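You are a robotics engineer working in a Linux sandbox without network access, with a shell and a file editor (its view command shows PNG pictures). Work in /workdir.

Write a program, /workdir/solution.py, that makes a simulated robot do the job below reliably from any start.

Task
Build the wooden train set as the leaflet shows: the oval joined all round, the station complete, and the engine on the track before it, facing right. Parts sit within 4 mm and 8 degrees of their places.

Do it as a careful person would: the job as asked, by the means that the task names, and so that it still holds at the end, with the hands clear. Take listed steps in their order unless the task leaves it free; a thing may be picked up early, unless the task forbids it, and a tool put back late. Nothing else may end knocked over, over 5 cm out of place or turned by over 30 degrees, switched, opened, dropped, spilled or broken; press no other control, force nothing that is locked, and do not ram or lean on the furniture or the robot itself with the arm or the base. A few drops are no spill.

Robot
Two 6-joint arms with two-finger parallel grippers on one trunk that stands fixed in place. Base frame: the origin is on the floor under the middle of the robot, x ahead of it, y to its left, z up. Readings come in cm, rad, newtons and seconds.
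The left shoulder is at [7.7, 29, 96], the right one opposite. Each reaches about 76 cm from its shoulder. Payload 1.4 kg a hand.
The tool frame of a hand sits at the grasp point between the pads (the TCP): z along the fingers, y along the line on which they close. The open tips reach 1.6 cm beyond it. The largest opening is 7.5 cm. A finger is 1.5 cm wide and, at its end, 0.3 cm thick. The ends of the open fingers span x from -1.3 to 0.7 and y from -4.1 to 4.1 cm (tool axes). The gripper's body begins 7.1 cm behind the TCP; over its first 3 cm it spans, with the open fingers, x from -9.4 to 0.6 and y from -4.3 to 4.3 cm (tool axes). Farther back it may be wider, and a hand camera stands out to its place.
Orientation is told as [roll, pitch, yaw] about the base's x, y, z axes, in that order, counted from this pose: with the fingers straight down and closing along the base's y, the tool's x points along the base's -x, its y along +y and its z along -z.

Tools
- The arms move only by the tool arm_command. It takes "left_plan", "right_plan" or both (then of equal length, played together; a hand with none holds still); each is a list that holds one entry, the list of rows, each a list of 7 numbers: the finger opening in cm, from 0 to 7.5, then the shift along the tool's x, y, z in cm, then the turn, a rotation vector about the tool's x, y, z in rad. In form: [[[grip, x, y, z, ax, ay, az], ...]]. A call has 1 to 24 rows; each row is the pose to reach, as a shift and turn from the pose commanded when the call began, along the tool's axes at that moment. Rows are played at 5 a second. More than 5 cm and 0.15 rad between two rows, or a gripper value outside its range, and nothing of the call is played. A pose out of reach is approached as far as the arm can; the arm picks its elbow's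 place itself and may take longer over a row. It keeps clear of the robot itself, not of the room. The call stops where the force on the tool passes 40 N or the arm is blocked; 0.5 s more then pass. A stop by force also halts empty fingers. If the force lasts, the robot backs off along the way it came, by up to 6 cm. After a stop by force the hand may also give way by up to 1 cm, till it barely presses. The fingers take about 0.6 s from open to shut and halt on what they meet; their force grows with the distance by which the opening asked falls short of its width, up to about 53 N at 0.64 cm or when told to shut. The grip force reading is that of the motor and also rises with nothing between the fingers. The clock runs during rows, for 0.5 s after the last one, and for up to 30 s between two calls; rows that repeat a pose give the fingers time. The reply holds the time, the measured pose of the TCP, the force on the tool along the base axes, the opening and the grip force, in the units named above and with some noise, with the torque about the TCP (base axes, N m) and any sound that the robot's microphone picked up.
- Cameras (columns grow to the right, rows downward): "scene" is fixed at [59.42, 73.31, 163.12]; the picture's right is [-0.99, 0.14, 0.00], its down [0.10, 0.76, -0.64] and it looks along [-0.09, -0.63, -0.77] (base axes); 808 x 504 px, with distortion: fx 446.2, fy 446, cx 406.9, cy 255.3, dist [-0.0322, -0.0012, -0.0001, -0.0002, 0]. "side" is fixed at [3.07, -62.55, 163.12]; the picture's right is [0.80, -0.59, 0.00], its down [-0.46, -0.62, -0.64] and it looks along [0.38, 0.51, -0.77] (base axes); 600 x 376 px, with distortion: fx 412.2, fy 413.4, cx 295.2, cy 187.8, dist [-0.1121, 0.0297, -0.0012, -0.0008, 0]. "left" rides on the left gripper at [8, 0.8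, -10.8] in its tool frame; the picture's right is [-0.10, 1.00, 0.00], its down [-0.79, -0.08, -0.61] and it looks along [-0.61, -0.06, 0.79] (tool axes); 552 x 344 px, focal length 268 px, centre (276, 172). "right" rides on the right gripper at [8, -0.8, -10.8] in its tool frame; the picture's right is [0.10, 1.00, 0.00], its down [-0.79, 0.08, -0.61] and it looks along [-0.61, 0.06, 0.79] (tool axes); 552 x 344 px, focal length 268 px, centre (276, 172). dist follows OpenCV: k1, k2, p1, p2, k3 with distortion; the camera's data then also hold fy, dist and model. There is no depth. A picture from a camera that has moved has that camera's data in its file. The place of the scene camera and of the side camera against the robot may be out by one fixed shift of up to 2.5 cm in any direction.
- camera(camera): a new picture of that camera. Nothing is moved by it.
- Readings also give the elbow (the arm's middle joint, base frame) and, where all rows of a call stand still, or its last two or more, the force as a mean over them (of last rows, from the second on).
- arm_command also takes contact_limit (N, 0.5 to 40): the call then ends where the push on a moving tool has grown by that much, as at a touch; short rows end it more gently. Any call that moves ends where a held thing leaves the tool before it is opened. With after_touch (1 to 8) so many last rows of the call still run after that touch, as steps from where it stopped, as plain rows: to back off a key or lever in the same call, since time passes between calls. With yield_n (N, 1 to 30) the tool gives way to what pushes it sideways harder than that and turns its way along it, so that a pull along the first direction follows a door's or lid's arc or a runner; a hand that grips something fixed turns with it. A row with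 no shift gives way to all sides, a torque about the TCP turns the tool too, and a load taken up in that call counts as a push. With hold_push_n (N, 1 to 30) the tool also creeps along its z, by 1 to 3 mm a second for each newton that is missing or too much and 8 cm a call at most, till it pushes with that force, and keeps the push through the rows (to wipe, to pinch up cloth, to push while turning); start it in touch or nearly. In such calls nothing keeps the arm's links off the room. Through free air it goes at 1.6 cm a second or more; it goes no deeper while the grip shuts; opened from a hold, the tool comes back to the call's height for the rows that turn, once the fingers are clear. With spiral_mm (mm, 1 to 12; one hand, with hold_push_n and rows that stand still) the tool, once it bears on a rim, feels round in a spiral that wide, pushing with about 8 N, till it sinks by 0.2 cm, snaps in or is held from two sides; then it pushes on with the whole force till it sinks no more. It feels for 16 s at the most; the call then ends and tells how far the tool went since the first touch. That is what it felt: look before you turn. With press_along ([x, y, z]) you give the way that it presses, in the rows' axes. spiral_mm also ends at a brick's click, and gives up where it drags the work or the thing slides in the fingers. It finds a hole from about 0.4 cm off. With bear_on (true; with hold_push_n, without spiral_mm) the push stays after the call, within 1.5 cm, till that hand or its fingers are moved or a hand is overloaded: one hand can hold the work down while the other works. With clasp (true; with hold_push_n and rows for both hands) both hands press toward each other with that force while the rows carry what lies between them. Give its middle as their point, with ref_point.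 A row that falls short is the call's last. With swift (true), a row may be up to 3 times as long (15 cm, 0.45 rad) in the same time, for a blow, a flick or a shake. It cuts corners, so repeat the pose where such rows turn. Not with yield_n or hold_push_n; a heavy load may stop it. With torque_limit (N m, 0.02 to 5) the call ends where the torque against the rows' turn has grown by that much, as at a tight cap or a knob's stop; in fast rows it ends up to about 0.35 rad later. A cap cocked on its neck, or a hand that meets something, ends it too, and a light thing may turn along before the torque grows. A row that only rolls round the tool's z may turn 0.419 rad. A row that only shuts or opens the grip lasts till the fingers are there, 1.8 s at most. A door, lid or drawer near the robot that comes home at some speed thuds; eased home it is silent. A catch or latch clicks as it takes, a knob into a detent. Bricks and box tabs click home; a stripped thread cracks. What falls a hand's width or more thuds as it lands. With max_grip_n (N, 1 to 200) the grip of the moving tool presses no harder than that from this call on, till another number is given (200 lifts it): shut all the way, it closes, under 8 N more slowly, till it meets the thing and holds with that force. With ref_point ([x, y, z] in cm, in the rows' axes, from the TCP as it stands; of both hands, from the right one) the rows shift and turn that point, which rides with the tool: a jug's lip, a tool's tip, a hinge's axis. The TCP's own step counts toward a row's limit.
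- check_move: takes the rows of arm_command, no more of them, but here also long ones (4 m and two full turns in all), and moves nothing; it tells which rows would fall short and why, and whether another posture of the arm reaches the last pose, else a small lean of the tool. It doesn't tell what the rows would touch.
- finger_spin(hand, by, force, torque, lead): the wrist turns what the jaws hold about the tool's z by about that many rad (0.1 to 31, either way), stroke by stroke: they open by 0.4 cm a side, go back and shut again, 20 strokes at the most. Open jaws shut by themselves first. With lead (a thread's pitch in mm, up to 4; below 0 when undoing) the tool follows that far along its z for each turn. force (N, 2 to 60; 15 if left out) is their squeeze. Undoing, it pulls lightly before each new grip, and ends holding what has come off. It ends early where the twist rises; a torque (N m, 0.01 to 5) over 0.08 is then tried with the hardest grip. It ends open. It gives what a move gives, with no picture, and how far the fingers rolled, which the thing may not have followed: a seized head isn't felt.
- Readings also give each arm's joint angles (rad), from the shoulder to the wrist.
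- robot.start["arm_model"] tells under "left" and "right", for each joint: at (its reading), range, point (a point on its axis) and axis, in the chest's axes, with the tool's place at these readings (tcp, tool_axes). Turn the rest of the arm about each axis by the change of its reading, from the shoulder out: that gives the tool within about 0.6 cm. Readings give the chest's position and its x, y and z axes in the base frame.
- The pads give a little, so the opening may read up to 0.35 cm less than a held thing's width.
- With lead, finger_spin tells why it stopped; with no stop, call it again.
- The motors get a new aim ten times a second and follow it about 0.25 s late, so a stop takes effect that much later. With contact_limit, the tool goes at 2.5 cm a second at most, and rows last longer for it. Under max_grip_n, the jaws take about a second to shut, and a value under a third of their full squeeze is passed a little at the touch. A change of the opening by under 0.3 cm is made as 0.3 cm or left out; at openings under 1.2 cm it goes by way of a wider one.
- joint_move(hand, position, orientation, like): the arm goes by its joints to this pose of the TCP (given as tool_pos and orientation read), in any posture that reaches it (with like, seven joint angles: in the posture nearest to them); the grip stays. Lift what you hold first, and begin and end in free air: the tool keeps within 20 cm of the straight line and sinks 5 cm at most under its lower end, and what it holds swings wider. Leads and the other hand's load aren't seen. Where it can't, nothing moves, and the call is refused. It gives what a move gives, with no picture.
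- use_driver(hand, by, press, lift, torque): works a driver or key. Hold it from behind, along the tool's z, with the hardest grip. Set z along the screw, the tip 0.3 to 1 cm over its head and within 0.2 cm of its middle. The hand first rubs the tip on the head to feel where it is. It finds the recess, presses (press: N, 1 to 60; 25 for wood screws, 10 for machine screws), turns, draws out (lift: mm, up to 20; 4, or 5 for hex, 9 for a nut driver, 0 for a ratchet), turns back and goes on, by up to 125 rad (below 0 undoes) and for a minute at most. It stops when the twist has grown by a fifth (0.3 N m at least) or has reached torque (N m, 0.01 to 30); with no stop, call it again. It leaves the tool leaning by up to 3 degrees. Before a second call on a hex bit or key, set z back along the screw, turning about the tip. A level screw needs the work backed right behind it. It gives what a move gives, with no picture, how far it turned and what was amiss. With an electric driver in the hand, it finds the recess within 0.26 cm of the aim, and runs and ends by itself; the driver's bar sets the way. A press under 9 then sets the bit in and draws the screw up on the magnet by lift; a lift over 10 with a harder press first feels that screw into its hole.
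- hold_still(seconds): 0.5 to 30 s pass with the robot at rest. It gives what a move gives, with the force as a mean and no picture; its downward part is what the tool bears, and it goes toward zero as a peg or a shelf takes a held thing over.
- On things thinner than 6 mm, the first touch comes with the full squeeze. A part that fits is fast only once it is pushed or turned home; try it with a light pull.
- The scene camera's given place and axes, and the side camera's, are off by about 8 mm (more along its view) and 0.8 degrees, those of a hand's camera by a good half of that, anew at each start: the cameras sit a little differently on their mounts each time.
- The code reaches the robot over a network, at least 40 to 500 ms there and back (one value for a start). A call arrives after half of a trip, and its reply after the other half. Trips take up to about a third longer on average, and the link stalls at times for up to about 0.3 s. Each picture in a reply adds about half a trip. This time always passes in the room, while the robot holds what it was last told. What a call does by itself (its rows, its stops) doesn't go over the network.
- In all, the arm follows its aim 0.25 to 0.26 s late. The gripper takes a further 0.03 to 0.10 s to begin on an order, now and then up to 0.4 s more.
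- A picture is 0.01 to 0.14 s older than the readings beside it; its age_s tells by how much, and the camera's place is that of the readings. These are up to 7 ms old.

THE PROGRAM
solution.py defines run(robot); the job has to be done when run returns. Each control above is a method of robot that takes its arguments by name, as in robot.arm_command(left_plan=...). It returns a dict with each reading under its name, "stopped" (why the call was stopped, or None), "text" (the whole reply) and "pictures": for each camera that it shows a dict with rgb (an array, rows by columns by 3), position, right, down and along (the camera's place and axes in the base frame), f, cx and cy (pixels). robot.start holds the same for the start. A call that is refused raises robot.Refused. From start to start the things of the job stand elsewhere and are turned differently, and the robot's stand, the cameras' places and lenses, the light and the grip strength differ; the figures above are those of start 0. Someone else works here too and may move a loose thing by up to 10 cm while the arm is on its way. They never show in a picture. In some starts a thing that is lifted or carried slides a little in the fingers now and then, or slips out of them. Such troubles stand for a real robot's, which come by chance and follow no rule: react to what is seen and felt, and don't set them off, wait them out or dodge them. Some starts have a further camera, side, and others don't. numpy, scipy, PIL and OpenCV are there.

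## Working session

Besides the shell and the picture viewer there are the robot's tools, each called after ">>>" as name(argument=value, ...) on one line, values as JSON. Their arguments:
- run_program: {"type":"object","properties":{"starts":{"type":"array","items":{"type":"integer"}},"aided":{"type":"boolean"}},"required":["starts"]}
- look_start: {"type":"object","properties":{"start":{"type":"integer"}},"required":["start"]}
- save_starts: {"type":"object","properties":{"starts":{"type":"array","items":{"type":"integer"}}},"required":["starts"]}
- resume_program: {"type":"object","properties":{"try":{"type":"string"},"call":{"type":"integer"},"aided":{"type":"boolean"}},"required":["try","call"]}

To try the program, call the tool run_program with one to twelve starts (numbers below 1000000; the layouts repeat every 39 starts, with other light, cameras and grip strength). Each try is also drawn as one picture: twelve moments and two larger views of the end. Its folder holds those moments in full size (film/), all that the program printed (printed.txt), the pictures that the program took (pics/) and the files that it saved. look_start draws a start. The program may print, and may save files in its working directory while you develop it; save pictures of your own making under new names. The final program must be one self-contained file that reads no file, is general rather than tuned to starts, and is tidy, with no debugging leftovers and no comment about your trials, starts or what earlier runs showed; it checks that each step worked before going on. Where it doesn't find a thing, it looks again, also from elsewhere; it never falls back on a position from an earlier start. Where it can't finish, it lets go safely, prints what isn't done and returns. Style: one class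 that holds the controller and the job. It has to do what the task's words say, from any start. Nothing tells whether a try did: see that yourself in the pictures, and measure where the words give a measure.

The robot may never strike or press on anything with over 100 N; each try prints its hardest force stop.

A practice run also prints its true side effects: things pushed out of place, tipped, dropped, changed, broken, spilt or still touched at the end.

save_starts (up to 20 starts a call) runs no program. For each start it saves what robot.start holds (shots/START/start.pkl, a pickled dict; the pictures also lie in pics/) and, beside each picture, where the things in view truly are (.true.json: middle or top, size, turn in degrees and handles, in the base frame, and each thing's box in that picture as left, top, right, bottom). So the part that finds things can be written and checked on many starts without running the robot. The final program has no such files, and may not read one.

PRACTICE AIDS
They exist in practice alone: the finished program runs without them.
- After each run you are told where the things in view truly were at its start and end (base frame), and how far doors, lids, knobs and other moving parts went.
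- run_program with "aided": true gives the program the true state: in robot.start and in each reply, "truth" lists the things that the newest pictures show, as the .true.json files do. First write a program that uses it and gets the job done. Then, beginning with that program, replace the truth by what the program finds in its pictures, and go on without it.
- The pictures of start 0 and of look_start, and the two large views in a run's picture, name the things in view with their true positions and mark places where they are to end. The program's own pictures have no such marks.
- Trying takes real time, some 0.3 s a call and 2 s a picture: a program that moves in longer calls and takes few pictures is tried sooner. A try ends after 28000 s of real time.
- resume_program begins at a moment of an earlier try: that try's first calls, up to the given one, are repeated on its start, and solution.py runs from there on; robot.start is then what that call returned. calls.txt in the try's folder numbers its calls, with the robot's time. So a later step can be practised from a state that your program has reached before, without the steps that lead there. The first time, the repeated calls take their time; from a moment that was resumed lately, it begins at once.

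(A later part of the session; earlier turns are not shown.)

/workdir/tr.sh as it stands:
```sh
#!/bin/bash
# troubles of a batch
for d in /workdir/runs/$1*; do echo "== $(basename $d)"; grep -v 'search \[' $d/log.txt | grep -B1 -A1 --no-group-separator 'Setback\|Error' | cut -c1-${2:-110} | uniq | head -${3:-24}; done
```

>>> run_program(starts=[23,24,25,26,27,28,29,30])

```text
start 23: the program ran to its end; ended at 807 s after 636 calls; force stops 0; side effects: none; picture: runs/036_start23/film.png
truly, at the start (base frame, cm): toy station middle [36.4, 16.8, 74.9], turned -36.0 degrees; curved track middle [49.4, -20.0, 74.6], turned 118.0 degrees; curved track middle [35.5, -5.2, 74.6], turned 0.0 degrees; curved track middle [34.6, -18.2, 74.6], turned 93.0 degrees; curved track middle [23.3, -19.6, 74.6], turned -111.0 degrees; straight track middle [27.9, -29.7, 74.6], turned 1.0 degrees; curved track middle [62.4, 35.3, 74.6], turned -113.0 degrees; curved track middle [47.6, 43.8, 74.6], turned 44.0 degrees; curved track middle [35.6, 42.8, 74.6], turned 103.0 degrees; curved track middle [25.4, 42.8, 74.6], turned -117.0 degrees; toy engine middle [27.2, 60.2, 76.6], turned -13.0 degrees; roof post middle [48.6, -32.0, 77.0], turned 73.0 degrees; roof post middle [49.6, -8.9, 77.0], turned 7.0 degrees; toy signal middle [57.8, -21.8, 77.5], turned -69.0 degrees; toy tree middle [48.4, 59.5, 77.3], turned -16.0 degrees; toy tree middle [46.6, -42.9, 77.3], turned 52.0 degrees
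truly, at the end (base frame, cm): toy station middle [31.0, 3.6, 74.9], turned -91.0 degrees; curved track middle [40.0, -12.6, 74.6], turned 22.0 degrees; curved track middle [27.2, -7.6, 74.6], turned -69.0 degrees; curved track middle [32.4, -12.8, 74.6], turned -24.0 degrees; curved track middle [27.2, 14.3, 74.6], turned -113.0 degrees; straight track middle [46.3, 4.2, 74.6], turned 89.0 degrees; curved track middle [32.3, 19.6, 74.6], turned -158.0 degrees; curved track middle [39.9, 19.9, 74.6], turned 157.0 degrees; curved track middle [45.2, -7.2, 74.6], turned 66.0 degrees; curved track middle [45.3, 14.8, 74.6], turned 112.0 degrees; toy engine middle [26.2, 3.7, 77.5], turned -91.0 degrees; roof post middle [32.0, 0.6, 77.5], turned 78.0 degrees; roof post middle [32.2, 6.6, 77.5], turned 11.0 degrees; toy signal middle [29.9, -3.9, 78.0], turned -91.0 degrees; toy tree middle [35.9, -3.9, 77.8], turned -142.0 degrees; toy tree middle [36.3, 11.0, 77.8], turned 130.0 degrees
0 retries;  [636 t=807] END sta 0.0/0.0/0, cur 0.8/0.1/0, cur 0.9/0.1/1, cur 0.3/0.2/0, cur 0.9/0.4/0, str 1.3/0.2/0, cur 2.3/0.2/1, cur 1.6/0.2/1, cur 1.2/0.2/1, cur 0.7/0.3/1, eng 0.7/0.1/0, sig 0.9/-0.0/0, tre 0.7/-0.1/0, tre 0.4/-0.2/0, pos 0.8/-0.0/0, pos 0.2/0.0/0, roo 1.4/0.1/0

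start 24: the program ran to its end; ended at 758 s after 579 calls; force stops 0; side effects: none; picture: runs/036_start24/film.png
truly, at the start (base frame, cm): toy station middle [37.2, 5.5, 74.9], turned -90.0 degrees; curved track middle [61.0, -24.2, 74.6], turned -170.0 degrees; curved track middle [47.4, -22.1, 74.6], turned 55.0 degrees; curved track middle [38.2, -24.0, 74.6], turned -92.0 degrees; curved track middle [28.8, -19.6, 74.6], turned -77.0 degrees; straight track middle [43.2, -34.4, 74.6], turned 9.0 degrees; curved track middle [59.1, 27.3, 74.6], turned 82.0 degrees; curved track middle [44.5, 30.0, 74.6], turned -94.0 degrees; curved track middle [36.4, 32.2, 74.6], turned 90.0 degrees; curved track middle [27.8, 24.8, 74.6], turned -83.0 degrees; toy engine middle [28.2, 42.5, 76.6], turned 23.0 degrees; roof post middle [60.3, -6.3, 77.0], turned 48.0 degrees; roof post middle [55.6, -4.3, 77.0], turned 153.0 degrees; toy signal middle [62.3, -31.9, 77.5], turned -66.0 degrees; toy tree middle [44.3, 41.2, 77.3], turned -104.0 degrees; toy tree middle [72.4, -31.7, 77.3], turned 26.0 degrees
truly, at the end (base frame, cm): toy station middle [32.5, 4.4, 74.9], turned -89.0 degrees; curved track middle [33.5, 20.4, 74.6], turned -157.0 degrees; curved track middle [34.7, -12.1, 74.6], turned -22.0 degrees; curved track middle [47.1, -6.1, 74.6], turned 69.0 degrees; curved track middle [42.1, -11.6, 74.6], turned 23.0 degrees; straight track middle [47.9, 5.4, 74.6], turned 91.0 degrees; curved track middle [28.4, 14.9, 74.6], turned -112.0 degrees; curved track middle [29.2, -7.1, 74.6], turned -67.0 degrees; curved track middle [46.4, 15.9, 74.6], turned 114.0 degrees; curved track middle [40.9, 20.9, 74.6], turned 158.0 degrees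; toy engine middle [27.8, 4.4, 77.6], turned -88.0 degrees; roof post middle [33.7, 1.4, 77.5], turned -39.0 degrees; roof post middle [33.7, 7.4, 77.5], turned -117.0 degrees; toy signal middle [31.8, -3.1, 78.0], turned -87.0 degrees; toy tree middle [37.6, 12.0, 77.8], turned 89.0 degrees; toy tree middle [37.8, -3.0, 77.8], turned -59.0 degrees
1 retries;  [579 t=758] END sta 0.0/0.0/0, cur 1.0/0.2/0, cur 2.2/0.2/1, cur 0.7/0.1/0, cur 1.0/0.1/1, str 0.7/0.2/0, cur 0.7/0.2/0, cur 1.8/0.2/0, cur 0.3/0.2/0, cur 1.4/0.1/0, eng 0.4/0.1/2, sig 0.6/-0.1/1, tre 1.4/-0.1/0, tre 1.0/-0.0/0, pos 0.2/0.0/0, pos 0.4/0.0/0, roo 1.6/0.2/0

start 25: the program ran to its end; ended at 866 s after 608 calls; force stops 0; side effects: none; picture: runs/036_start25/film.png
truly, at the start (base frame, cm): toy station middle [46.6, -11.8, 74.9], turned 8.0 degrees; curved track middle [56.2, -35.0, 74.6], turned -113.0 degrees; curved track middle [46.7, -27.9, 74.6], turned -88.0 degrees; curved track middle [38.6, -38.2, 74.6], turned -76.0 degrees; curved track middle [28.8, -22.8, 74.6], turned -87.0 degrees; straight track middle [45.5, -48.7, 74.6], turned -173.0 degrees; curved track middle [65.1, 26.4, 74.6], turned -20.0 degrees; curved track middle [45.1, 18.3, 74.6], turned 102.0 degrees; curved track middle [43.7, 6.0, 74.6], turned 172.0 degrees; curved track middle [31.4, 15.7, 74.6], turned 34.0 degrees; toy engine middle [29.6, 34.3, 76.6], turned 133.0 degrees; roof post middle [67.4, -35.7, 77.0], turned 171.0 degrees; roof post middle [32.5, -13.6, 77.0], turned 25.0 degrees; toy signal middle [48.4, -40.6, 77.5], turned -89.0 degrees; toy tree middle [46.6, 46.8, 77.3], turned 55.0 degrees; toy tree middle [63.0, -56.0, 77.3], turned 84.0 degrees
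truly, at the end (base frame, cm): toy station middle [30.5, 5.8, 74.9], turned -90.0 degrees; curved track middle [44.9, -4.9, 74.6], turned 66.0 degrees; curved track middle [32.3, -10.6, 74.6], turned -23.0 degrees; curved track middle [26.8, -5.6, 74.6], turned -68.0 degrees; curved track middle [39.7, -10.4, 74.6], turned 22.0 degrees; straight track middle [45.9, 6.7, 74.6], turned 90.0 degrees; curved track middle [26.8, 16.3, 74.6], turned -114.0 degrees; curved track middle [44.7, 17.1, 74.6], turned 112.0 degrees; curved track middle [31.8, 21.8, 74.6], turned -158.0 degrees; curved track middle [39.2, 22.1, 74.6], turned 157.0 degrees; toy engine middle [25.6, 5.8, 77.6], turned -90.0 degrees; roof post middle [31.6, 2.8, 77.5], turned 25.0 degrees; roof post middle [31.7, 8.7, 77.5], turned 49.0 degrees; toy signal middle [29.6, -1.7, 78.0], turned 89.0 degrees; toy tree middle [35.8, 13.3, 77.8], turned -148.0 degrees; toy tree middle [35.6, -1.7, 77.8], turned 19.0 degrees
1 retries;  [608 t=866] END sta 0.0/0.0/0, cur 0.4/0.0/0, cur 0.5/-0.0/0, cur 1.0/-0.1/0, cur 1.2/-0.1/0, str 1.0/0.1/0, cur 0.8/0.7/0, cur 0.3/0.1/0, cur 1.4/0.1/0, cur 1.9/0.2/1, eng 0.8/-0.0/1, sig 1.1/-0.1/0, tre 0.5/-0.1/0, tre 0.3/-0.2/0, pos 0.7/0.0/0, pos 0.6/0.0/0, roo 1.0/0.2/0

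start 26: the program ran to its end; ended at 1538 s after 820 calls; force stops 0; side effects: none; picture: runs/036_start26/film.png
truly, at the start (base frame, cm): toy station middle [48.6, -1.2, 74.9], turned 9.0 degrees; curved track middle [58.9, -17.5, 74.6], turned 46.0 degrees; curved track middle [43.5, -31.4, 74.6], turned 71.0 degrees; curved track middle [38.4, -16.4, 74.6], turned 35.0 degrees; curved track middle [32.8, -28.9, 74.6], turned -96.0 degrees; straight track middle [40.9, -42.5, 74.6], turned -4.0 degrees; curved track middle [66.1, 23.9, 74.6], turned 86.0 degrees; curved track middle [51.5, 21.1, 74.6], turned -99.0 degrees; curved track middle [43.0, 27.1, 74.6], turned 94.0 degrees; curved track middle [34.7, 27.6, 74.6], turned -102.0 degrees; toy engine middle [45.2, 44.6, 76.6], turned -137.0 degrees; roof post middle [33.1, -50.9, 77.0], turned 103.0 degrees; roof post middle [67.4, -40.5, 77.0], turned -104.0 degrees; toy signal middle [51.9, -44.4, 77.5], turned -95.0 degrees; toy tree middle [66.3, 2.7, 77.3], turned 1.0 degrees; toy tree middle [65.4, -51.4, 77.3], turned 90.0 degrees
truly, at the end (base frame, cm): toy station middle [34.9, -6.3, 74.9], turned -90.0 degrees; curved track middle [49.2, -16.9, 74.6], turned 68.0 degrees; curved track middle [36.7, -22.7, 74.6], turned -23.0 degrees; curved track middle [44.2, -22.5, 74.6], turned 23.0 degrees; curved track middle [31.2, -17.7, 74.6], turned -68.0 degrees; straight track middle [50.2, -5.4, 74.6], turned 90.0 degrees; curved track middle [30.9, 4.3, 74.6], turned -113.0 degrees; curved track middle [36.0, 9.8, 74.6], turned -158.0 degrees; curved track middle [43.5, 10.1, 74.6], turned 157.0 degrees; curved track middle [49.1, 5.0, 74.6], turned 112.0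 degrees; toy engine middle [52.2, 39.4, 75.5], turned -68.0 degrees; roof post middle [33.1, -50.9, 77.0], turned 103.0 degrees; roof post middle [67.4, -40.5, 77.0], turned -104.0 degrees; toy signal middle [51.9, -44.4, 77.5], turned -95.0 degrees; toy tree middle [66.3, 2.7, 77.3], turned 1.0 degrees; toy tree middle [65.4, -51.4, 77.3], turned 90.0 degrees
9 retries;  [820 t=1538] END sta 0.0/0.0/0, cur 1.1/0.1/0, cur 1.0/0.4/0, cur 0.9/0.1/0, cur 0.5/0.1/1, str 0.4/0.1/0, cur 0.7/0.1/0, cur 0.2/0.1/0, cur 2.0/0.1/1, cur 1.2/0.5/1, ENGINE, SIGNAL, TREE, TREE, POST, POST, ROOF

start 27: the program ran to its end; ended at 840 s after 652 calls; force stops 0; side effects: none; picture: runs/036_start27/film.png
truly, at the start (base frame, cm): toy station middle [38.7, 18.6, 74.9], turned -107.0 degrees; curved track middle [67.7, -13.3, 74.6], turned 10.0 degrees; curved track middle [39.5, -6.3, 74.6], turned 61.0 degrees; curved track middle [45.8, -18.9, 74.6], turned 164.0 degrees; curved track middle [27.7, -2.6, 74.6], turned -95.0 degrees; straight track middle [36.8, -27.3, 74.6], turned -6.0 degrees; curved track middle [64.2, 47.9, 74.6], turned -83.0 degrees; curved track middle [50.7, 39.6, 74.6], turned 96.0 degrees; curved track middle [38.4, 40.3, 74.6], turned 77.0 degrees; curved track middle [26.4, 38.7, 74.6], turned -89.0 degrees; toy engine middle [29.2, 56.2, 76.6], turned 165.0 degrees; roof post middle [51.5, -31.7, 77.0], turned 151.0 degrees; roof post middle [24.3, -30.8, 77.0], turned -64.0 degrees; toy signal middle [54.3, -24.7, 77.5], turned -70.0 degrees; toy tree middle [71.0, 47.1, 77.3], turned -85.0 degrees; toy tree middle [44.9, -38.9, 77.3], turned -92.0 degrees
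truly, at the end (base frame, cm): toy station middle [32.4, 2.2, 74.9], turned -90.0 degrees; curved track middle [33.5, 18.2, 74.6], turned -158.0 degrees; curved track middle [28.8, -9.2, 74.6], turned -68.0 degrees; curved track middle [41.9, -13.8, 74.6], turned 23.0 degrees; curved track middle [41.1, 18.6, 74.6], turned 157.0 degrees; straight track middle [47.6, 3.1, 74.6], turned 90.0 degrees; curved track middle [28.5, 12.7, 74.6], turned -112.0 degrees; curved track middle [46.9, -8.4, 74.6], turned 68.0 degrees; curved track middle [34.4, -14.2, 74.6], turned -23.0 degrees; curved track middle [46.6, 13.5, 74.6], turned 112.0 degrees; toy engine middle [27.6, 2.1, 77.6], turned -89.0 degrees; roof post middle [33.6, 5.1, 77.5], turned -146.0 degrees; toy signal middle [31.6, -5.4, 78.0], turned -90.0 degrees; toy tree middle [37.6, -5.3, 77.8], turned -103.0 degrees; toy tree middle [37.5, 9.6, 77.8], turned -79.0 degrees; station roof middle [33.6, 2.2, 81.0], turned -89.0 degrees
2 retries;  [652 t=840] END sta 0.0/0.0/0, cur 0.2/0.1/0, cur 0.5/-0.1/0, cur 0.9/-0.1/1, cur 0.7/-0.1/0, str 0.7/0.0/0, cur 1.0/0.1/1, cur 0.9/0.2/0, cur 0.7/0.2/0, cur 0.5/0.2/0, eng 0.5/0.2/1, sig 1.1/0.1/0, tre 0.7/0.0/0, tre 0.8/-0.0/0, pos 0.9/0.0/0, pos 0.5/-0.0/0, roo 1.0/0.0/1

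start 28: the program ran to its end; ended at 721 s after 566 calls; force stops 0; side effects: none; picture: runs/036_start28/film.png
truly, at the start (base frame, cm): toy station middle [38.1, 11.3, 74.9], turned 105.0 degrees; curved track middle [55.6, -15.9, 74.6], turned 87.0 degrees; curved track middle [47.5, -15.1, 74.6], turned 73.0 degrees; curved track middle [37.9, -19.9, 74.6], turned -105.0 degrees; curved track middle [29.1, -20.6, 74.6], turned -93.0 degrees; straight track middle [39.9, -47.9, 74.6], turned 80.0 degrees; curved track middle [56.9, 17.2, 74.6], turned 27.0 degrees; curved track middle [55.7, 30.2, 74.6], turned -76.0 degrees; curved track middle [42.3, 30.2, 74.6], turned 105.0 degrees; curved track middle [30.4, 34.7, 74.6], turned -60.0 degrees; toy engine middle [28.6, 49.9, 76.6], turned 103.0 degrees; roof post middle [58.7, 5.7, 77.0], turned 0.0 degrees; roof post middle [66.8, -31.9, 77.0], turned 139.0 degrees; toy signal middle [48.0, -33.5, 77.5], turned -81.0 degrees; toy tree middle [58.6, 45.6, 77.3], turned 21.0 degrees; toy tree middle [66.1, -23.7, 77.3], turned -40.0 degrees
truly, at the end (base frame, cm): toy station middle [30.3, 5.9, 74.9], turned -89.0 degrees; curved track middle [26.1, 16.4, 74.6], turned -110.0 degrees; curved track middle [32.5, -10.5, 74.6], turned -21.0 degrees; curved track middle [40.0, -10.0, 74.6], turned 24.0 degrees; curved track middle [45.0, -4.3, 74.6], turned 69.0 degrees; straight track middle [45.5, 7.1, 74.6], turned 91.0 degrees; curved track middle [31.0, 22.0, 74.6], turned -156.0 degrees; curved track middle [38.5, 22.4, 74.6], turned 159.0 degrees; curved track middle [44.2, 17.5, 74.6], turned 114.0 degrees; curved track middle [27.0, -5.6, 74.6], turned -66.0 degrees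; toy engine middle [25.5, 5.7, 77.6], turned -88.0 degrees; roof post middle [31.4, 8.8, 77.5], turned -30.0 degrees; roof post middle [31.5, 2.8, 77.5], turned 49.0 degrees; toy signal middle [29.6, -1.7, 78.0], turned -89.0 degrees; toy tree middle [35.3, 13.5, 77.8], turned -80.0 degrees; toy tree middle [35.6, -1.6, 77.8], turned 45.0 degrees
1 retries;  [566 t=721] END sta 0.0/0.0/0, cur 0.5/0.0/0, cur 0.9/0.0/0, cur 0.5/-0.1/0, cur 0.9/-0.0/0, str 0.5/-0.0/0, cur 0.7/0.0/0, cur 0.4/0.1/0, cur 1.0/0.1/0, cur 1.0/0.1/1, eng 0.5/-0.2/1, sig 1.1/-0.1/0, tre 0.3/-0.0/0, tre 0.8/-0.1/0, pos 0.7/-0.0/0, pos 0.4/0.0/0, roo 0.6/0.4/0

start 29: the program ran to its end; ended at 893 s after 653 calls; force stops 4, the hardest at 40 N; side effects: none; picture: runs/036_start29/film.png
truly, at the start (base frame, cm): toy station middle [40.8, -2.4, 74.9], turned 18.0 degrees; curved track middle [59.8, -35.4, 74.6], turned -86.0 degrees; curved track middle [49.3, -32.5, 74.6], turned 95.0 degrees; curved track middle [42.1, -38.2, 74.6], turned -88.0 degrees; curved track middle [27.6, -34.4, 74.6], turned -92.0 degrees; straight track middle [37.1, -51.9, 74.6], turned 7.0 degrees; curved track middle [50.6, 28.4, 74.6], turned 143.0 degrees; curved track middle [40.0, 14.1, 74.6], turned 8.0 degrees; curved track middle [39.0, 27.0, 74.6], turned -63.0 degrees; curved track middle [28.8, 21.4, 74.6], turned -112.0 degrees; toy engine middle [31.7, 38.3, 76.6], turned 77.0 degrees; roof post middle [27.5, -12.9, 77.0], turned -99.0 degrees; roof post middle [59.6, -22.6, 77.0], turned 86.0 degrees; toy signal middle [65.8, -39.6, 77.5], turned -84.0 degrees; toy tree middle [49.6, 13.1, 77.3], turned -114.0 degrees; toy tree middle [39.6, -25.5, 77.3], turned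 -102.0 degrees
truly, at the end (base frame, cm): toy station middle [32.4, -5.5, 74.9], turned -91.0 degrees; curved track middle [28.6, 5.1, 74.6], turned -113.0 degrees; curved track middle [33.9, -21.9, 74.6], turned -23.0 degrees; curved track middle [28.5, -16.9, 74.6], turned -68.0 degrees; curved track middle [41.4, -21.7, 74.6], turned 22.0 degrees; straight track middle [47.6, -4.9, 74.6], turned 89.0 degrees; curved track middle [46.6, 5.6, 74.6], turned 112.0 degrees; curved track middle [46.7, -16.3, 74.6], turned 66.0 degrees; curved track middle [33.8, 10.6, 74.6], turned -158.0 degrees; curved track middle [41.2, 10.7, 74.6], turned 156.0 degrees; toy engine middle [27.5, -5.4, 77.6], turned -91.0 degrees; roof post middle [33.7, -2.6, 77.5], turned -78.0 degrees; roof post middle [33.5, -8.6, 77.5], turned 162.0 degrees; toy signal middle [31.4, -13.1, 78.0], turned -91.0 degrees; toy tree middle [37.5, -13.1, 77.8], turned -129.0 degrees; toy tree middle [37.6, 1.8, 77.8], turned -76.0 degrees
9 retries;  [653 t=893] END sta 0.0/0.0/0, cur 1.0/0.0/0, cur 0.6/-0.1/0, cur 0.6/-0.1/0, cur 0.7/0.0/0, str 0.1/-0.1/0, cur 0.8/0.1/1, cur 0.4/0.1/0, cur 0.8/0.1/0, cur 0.5/0.2/0, eng 1.1/0.3/1, sig 1.2/-0.0/0, tre 0.2/0.0/0, tre 1.2/-0.1/0, pos 0.9/0.0/0, pos 0.4/0.0/0, roo 0.2/0.3/0

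start 30: the program ran to its end; ended at 1699 s after 988 calls; force stops 0; side effects: none; picture: runs/036_start30/film.png
truly, at the start (base frame, cm): toy station middle [39.6, 5.3, 74.9], turned -168.0 degrees; curved track middle [54.7, -23.5, 74.6], turned 88.0 degrees; curved track middle [47.8, -11.5, 74.6], turned 3.0 degrees; curved track middle [31.9, -19.6, 74.6], turned -100.0 degrees; curved track middle [23.1, -16.9, 74.6], turned -107.0 degrees; straight track middle [26.9, -35.1, 74.6], turned 0.0 degrees; curved track middle [65.2, 30.6, 74.6], turned -21.0 degrees; curved track middle [41.2, 26.4, 74.6], turned -86.0 degrees; curved track middle [24.4, 16.9, 74.6], turned 95.0 degrees; curved track middle [24.2, 35.7, 74.6], turned -102.0 degrees; toy engine middle [33.5, 40.7, 76.6], turned 176.0 degrees; roof post middle [48.8, -29.0, 77.0], turned 73.0 degrees; roof post middle [51.7, -34.8, 77.0], turned -167.0 degrees; toy signal middle [40.7, -34.3, 77.5], turned -85.0 degrees; toy tree middle [51.2, 40.3, 77.3], turned 18.0 degrees; toy tree middle [46.3, -23.1, 77.3], turned 175.0 degrees
truly, at the end (base frame, cm): toy station middle [30.4, 6.1, 74.9], turned -90.0 degrees; curved track middle [44.9, -4.4, 74.6], turned 68.0 degrees; curved track middle [39.8, -10.0, 74.6], turned 23.0 degrees; curved track middle [32.4, -10.4, 74.6], turned -22.0 degrees; curved track middle [26.4, 16.6, 74.6], turned -112.0 degrees; straight track middle [45.7, 7.0, 74.6], turned 91.0 degrees; curved track middle [31.4, 22.2, 74.6], turned -157.0 degrees; curved track middle [26.9, -5.3, 74.6], turned -66.0 degrees; curved track middle [44.4, 17.5, 74.6], turned 113.0 degrees; curved track middle [38.8, 22.6, 74.6], turned 158.0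 degrees; toy engine middle [25.6, 6.0, 77.6], turned -90.0 degrees; roof post middle [31.5, 9.0, 77.5], turned -46.0 degrees; roof post middle [31.5, 3.1, 77.5], turned 82.0 degrees; toy signal middle [29.6, -1.4, 78.0], turned 90.0 degrees; toy tree middle [35.5, 13.7, 77.8], turned -176.0 degrees; toy tree middle [35.6, -1.4, 77.8], turned 72.0 degrees
11 retries;  [988 t=1699] END sta 0.0/0.0/0, cur 0.8/0.1/1, cur 1.2/-0.1/0, cur 1.6/-0.1/0, cur 1.3/0.0/0, str 0.8/0.0/0, cur 0.3/0.1/0, cur 0.7/0.0/0, cur 0.5/0.0/0, cur 0.3/0.0/1, eng 0.9/0.1/0, sig 1.0/-0.1/1, tre 0.8/-0.2/0, tre 1.0/-0.2/0, POST, POST, roo 0.9/0.1/0
```

```bash
cd /workdir; ./tr.sh 036_start26 150 16; grep -A12 'step 10' runs/036_start26/log.txt | cut -c1-120 | head -24; echo; grep -i 'signal\|lamps' runs/036_start25/log.txt | cut -c1-110;echo; grep -i 'signal\|lamps' runs/036_start30/log.txt | cut -c1-110 | head -20
```

```text
== 036_start26
  [287] lifted curve l d=[ 1.  -1.6  0. ] rot=[ 1.   0.2 -0.9] q=0.56 w=3.89
Setback: the left arm was stopped: stopped in row 6 (left hand): the held thing left the tool; the commanded pose is now the measured one
[290 t=415] lost curve [50.21 23.46  0.  ]
  [368] lifted engine l d=[-0.2  0.4  0.1] rot=[ 0.1  0.  -0.1] q=0.99 w=2.71
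Setback: the left arm was stopped: stopped in row 6 (left hand): the held thing left the tool; the commanded pose is now the measured one
[371 t=542] lost engine [47.81 27.94  0.  ]
Setback: the engine is not to be found
Not in place: engine, signal, tree, tree, post, post, roof
[341 t=496] step 10 engine [44.3 44.9] 0.99 False 0.0
  [349] grip engine l d=[-0.1 -0.  -0.4] rot=[ 0.2 -0.1  0.1] q=0.89 w=4.22
  [352] lifted engine l d=[0.7 0.1 2.2] rot=[ 0.5 -0.2  1. ] q=0.95 w=2.71
  [355] down engine l d=[-1.8 -0.2 -0.7] rot=[ 0.1  0.3 -0.1] q=0.95 w=2.71
[358 t=521] step 10 engine [44.14 44.77] 0.53 True 0.0
  [365] grip engine l d=[-0.6  0.   0.2] rot=[ 0.   0.1 -0.1] q=0.92 w=4.2
  [368] lifted engine l d=[-0.2  0.4  0.1] rot=[ 0.1  0.  -0.1] q=0.99 w=2.71
Setback: the left arm was stopped: stopped in row 6 (left hand): the held thing left the tool; the commanded pose is now
[371 t=542] lost engine [47.81 27.94  0.  ]
[383 t=570] search ['engine'] [53.07 38.14  1.5 ]
[385 t=573] search ['engine'] [ 71.02 -54.81   1.5 ]
[388 t=580] search ['engine'] [31.42 33.7   1.5 ]
[391 t=587] search ['engine'] [ 28. -54.   0.]
[394 t=593] search ['engine'] [ 28. -36.   0.]
[396 t=596] search ['engine'] [ 28. -18.   0.]
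[398 t=600] search ['engine'] [28. 18.  0.]
[401 t=608] search ['engine'] [ 52.14 -58.28   1.5 ]

[378 t=521] END sta 0.0/0.0/0, cur 0.3/-0.1/1, cur 0.4/-0.1/0, cur 0.6/-0.1/0, cur 0.8/-0.0/0, str 0.5/0.1/0, 
[400 t=555] aside signal [ 46.51 -43.19] 2.36
  [407] grip signal r d=[ 1.1 -1.1  0.5] rot=[-0.1 -0.3 -0. ] q=0.86 w=2.88
  [410] lifted signal r d=[ 1.5 -0.1  0.1] rot=[-0.  -0.3 -0.1] q=1.00 w=1.4
  [414] down signal r d=[-0.6 -0.7 -1.1] rot=[ 0.  -0.2 -0.2] q=0.98 w=1.4
[419 t=587] lamps 0.78
[419 t=587] step 11 signal [ 42.96 -43.09] 0.56 True 0.0
  [428] grip signal r d=[ 0.2 -1.1  0.2] rot=[-0.2 -0.  -0.2] q=0.96 w=2.91
  [431] lifted signal r d=[-0.4 -0.6 -0.1] rot=[-0.4  0.2 -0.2] q=0.96 w=1.4
  [435] hover signal r d=[-0.9 -0.4 18.7] rot=[0.1 0.5 0.3] q=0.99 w=1.4
  [437] peck signal r d=[-0.2 -0.4  5.9] rot=[-0.   0.3 -0. ] q=0.96 w=1.4
  [439] peck signal r d=[-0.6 -0.7 -0.4] rot=[-0.   0.3 -0. ] q=0.96 w=1.4
  [442] after signal r d=[-0.1 -0.1 -0. ] rot=[ 0.3 -0.2  0.2] q=0.96 w=2.49

[28 t=47] search ['signal'] [ 40.33 -34.8    1.5 ]
[30 t=51] search ['signal'] [70.69 63.87  1.5 ]
[33 t=57] search ['signal'] [49.22 64.05  1.5 ]
[36 t=64] search ['signal'] [ 53.65 -41.98   1.5 ]
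[39 t=72] search ['signal'] [ 28. -54.   0.]
[383 t=541] END sta 0.0/0.0/0, cur 0.2/0.0/0, cur 0.9/-0.0/0, cur 1.2/-0.0/0, cur 0.8/0.1/0, str 0.8/0.1/0, cu
[421 t=595] step 11 signal [ 40.41 -34.83] 0.41 True 0.0
Setback: the signal is not where it was expected
[436 t=622] search ['signal'] [52.79 65.27  1.5 ]
[439 t=630] search ['signal'] [72.56 33.88  1.5 ]
[441 t=635] search ['signal'] [19.47 22.54  1.5 ]
[443 t=639] search ['signal'] [57.69 12.4   1.5 ]
[445 t=643] search ['signal'] [34.37 27.62  1.5 ]
[448 t=649] search ['signal'] [ 71.29 -27.16   1.5 ]
[451 t=657] search ['signal'] [ 28. -54.   0.]
[453 t=662] search ['signal'] [ 28. -36.   0.]
[456 t=668] search ['signal'] [ 28. -18.   0.]
[458 t=671] search ['signal'] [28. 18.  0.]
[461 t=678] search ['signal'] [28. 36.  0.]
[463 t=681] search ['signal'] [28. 54.  0.]
```

```bash
cd /workdir && ./tr.sh 036_start29 150 40; ./tr.sh 036_start30 110 36; ./tr.sh 036_start2[4578] 110 36
```

```text
== 036_start29
[348 t=476] step 9 curve [ 57.96 -36.69] 2.94 True 0.0
Setback: the curve is not where it was expected
Setback: the right arm was stopped: stopped in row 1 (right hand): the force on the tool passed its limit at 40 N (the readings are from after the sto
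Setback: the right arm was stopped: stopped in row 5 (right hand): the force on the tool passed its limit at 40 N (the readings are from after the sto
Setback: the right arm was stopped: stopped in row 4 (right hand): the force on the tool passed its limit at 40 N (the readings are from after the sto
[355 t=492] doubt 9 [ 44.78 -31.18   5.62]
  [376] lifted curve r d=[-0.4  1.3 -6.9] rot=[-0.1  0.8 -0.5] q=0.93 w=3.94
Setback: the right arm was stopped: stopped in row 4 (right hand): the held thing left the tool; the commanded pose is now the measured one
Setback: the right arm was stopped: None
Setback: the right arm was stopped: stopped in row 3 (right hand): the force on the tool passed its limit at 40 N (the readings are from after the sto
[381 t=538] lost curve [ 61.39 -37.11   0.  ]
[403 t=566] step 9 curve [ 57.99 -36.72] 3.53 True 0.0
Setback: the curve is not where it was expected
[409 t=576] touch up 1 2.8
Setback: the fingers do not get round the curve
[421 t=594] doubt 9 [ 34.4  -30.02   4.1 ]
== 036_start30
[79 t=132] step 1 curve [41.39 26.36] 1.17 True 0.0
Setback: the curve is not where it was expected
[86 t=142] doubt 1 [36.55 28.5   0.6 ]
[421 t=595] step 11 signal [ 40.41 -34.83] 0.41 True 0.0
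Setback: the signal is not where it was expected
Setback: the signal is not to be found
[511 t=777] doubt 11 [ 45.79 -35.66   0.75]
[752 t=1180] drag post inf False
Setback: the post is out of reach
Setback: the post is not to be found
[817 t=1324] aside post [61.84  6.13] inf
[817 t=1324] drag post inf False
Setback: the post is out of reach
[840 t=1374] doubt 14 [64.34 69.29  0.75]
[850 t=1398] drag post inf False
Setback: the post is out of reach
Setback: the post is not to be found
[917 t=1545] aside post [62.39  3.57] inf
[917 t=1545] drag post inf False
Setback: the post is out of reach
Setback: the post is not to be found
[984 t=1690] aside post [ 65.16 -15.53] inf
[984 t=1690] drag post inf False
Setback: the post is out of reach
Not in place: post, post
== 036_start24
  [161] lifted straight r d=[ 0.2 -0.   0.5] rot=[-0.1 -0.1  0.1] q=0.95 w=3.89
Setback: the right arm was stopped: stopped in row 4 (right hand): the held thing left the tool; the commanded
[164 t=217] lost straight [ 42.28 -32.99   0.  ]
== 036_start25
[44 t=70] aside curve [43.84  5.75] 1.56
Setback: the curve is not where it was expected
[52 t=84] doubt 0 [53.24  7.46  0.6 ]
== 036_start27
  [68] lifted curve l d=[-0.4 -1.   0.9] rot=[-0.   0.1 -1.5] q=0.94 w=3.95
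Setback: the left arm was stopped: stopped in row 4 (left hand): the held thing left the tool; the commanded p
[71 t=103] lost curve [24.33  3.05  0.  ]
  [103] grip station l d=[-0.3 -0.1 -4.9] rot=[-0.1  0.1 -0. ] q=0.99 w=5.77
Setback: the fingers did not close on the station as they should
[107 t=150] step 0 station [34.57 20.07] 1.42 True 0.0
== 036_start28
  [39] grip station l d=[ 0.9  0.4 -4.2] rot=[ 0.1 -0.3 -0.1] q=1.00 w=5.75
Setback: the fingers did not close on the station as they should
[43 t=63] step 0 station [42.93 12.39] 2.34 False 0.0
```

```bash
cd /workdir && ls && wc -l src/* && cat build.py && cat lg.sh tr.sh && ls runs | tail -30
```

```text
D.npy
__pycache__
an1.py
an10.py
an2.py
an3.py
an4.py
an5.py
an6.py
an7.py
an8.py
an9.py
build.py
cl.py
col.py
core.py
dev
dims.py
dv.py
ed.py
fing.pkl
kin.py
kin2.py
lc.py
lg.sh
lv.py
lw.py
lz.py
mont.py
obs.pkl
obs.py
p1.py
p2.py
pics
rect.py
replay.py
resume.txt
runs
shape.py
shots
side.py
solution.py
src
src_v1
src_v2
src_v3
src_v4
start0
t1.py
t10.py
t11.py
t12.py
t13.py
t14.py
t15.py
t16.py
t17.py
t18.py
t19.py
t2.py
t20.py
t21.py
t22.py
t23.py
t24.py
t25.py
t26.py
t27.py
t28.py
t29.py
t3.py
t30.py
t31.py
t32.py
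t33.py
t34.py
t35.py
t36.py
t37.py
t38.py
t4.py
t5.py
t6.py
t7.py
t8.py
t9.py
tr.py
tr.sh
v
    90 src/10_head.py
   109 src/20_arm.py
   249 src/30_models.py
   342 src/40_vision.py
    66 src/45_leaflet.py
   456 src/50_class.py
   742 src/60_work.py
  2054 total
import glob,sys,re
src=''.join(open(f).read() for f in sorted(glob.glob('/workdir/src/*.py')))
open('/workdir/core.py','w').write(src)
if len(sys.argv)>1:
    if sys.argv[1]=='final': open('/workdir/solution.py','w').write(''.join(l for l in src.splitlines(True) if not l.rstrip().endswith('# dev')))
    else: open('/workdir/solution.py','w').write(src+'\n\n'+'\n\n'.join(open(f'/workdir/dev/{n}.py').read() for n in sys.argv[1:]))
#!/bin/bash
grep -v '^  \[' /workdir/runs/$1*/log.txt | grep -v 'search \[' | tail -${2:-30} | cut -c1-${3:-130}
#!/bin/bash
# troubles of a batch
for d in /workdir/runs/$1*; do echo "== $(basename $d)"; grep -v 'search \[' $d/log.txt | grep -B1 -A1 --no-group-separator 'Setback\|Error' | cut -c1-${2:-110} | uniq | head -${3:-24}; done
027_start44
027_start61
027_start65
027_start75
028_start40
029_start44
030_start44
031_start44
032_start0
032_start12
032_start13
032_start14
032_start15
032_start16
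033_start13
034_start0
035_start17
035_start18
035_start19
035_start20
035_start21
035_start22
036_start23
036_start24
036_start25
036_start26
036_start27
036_start28
036_start29
036_start30
```

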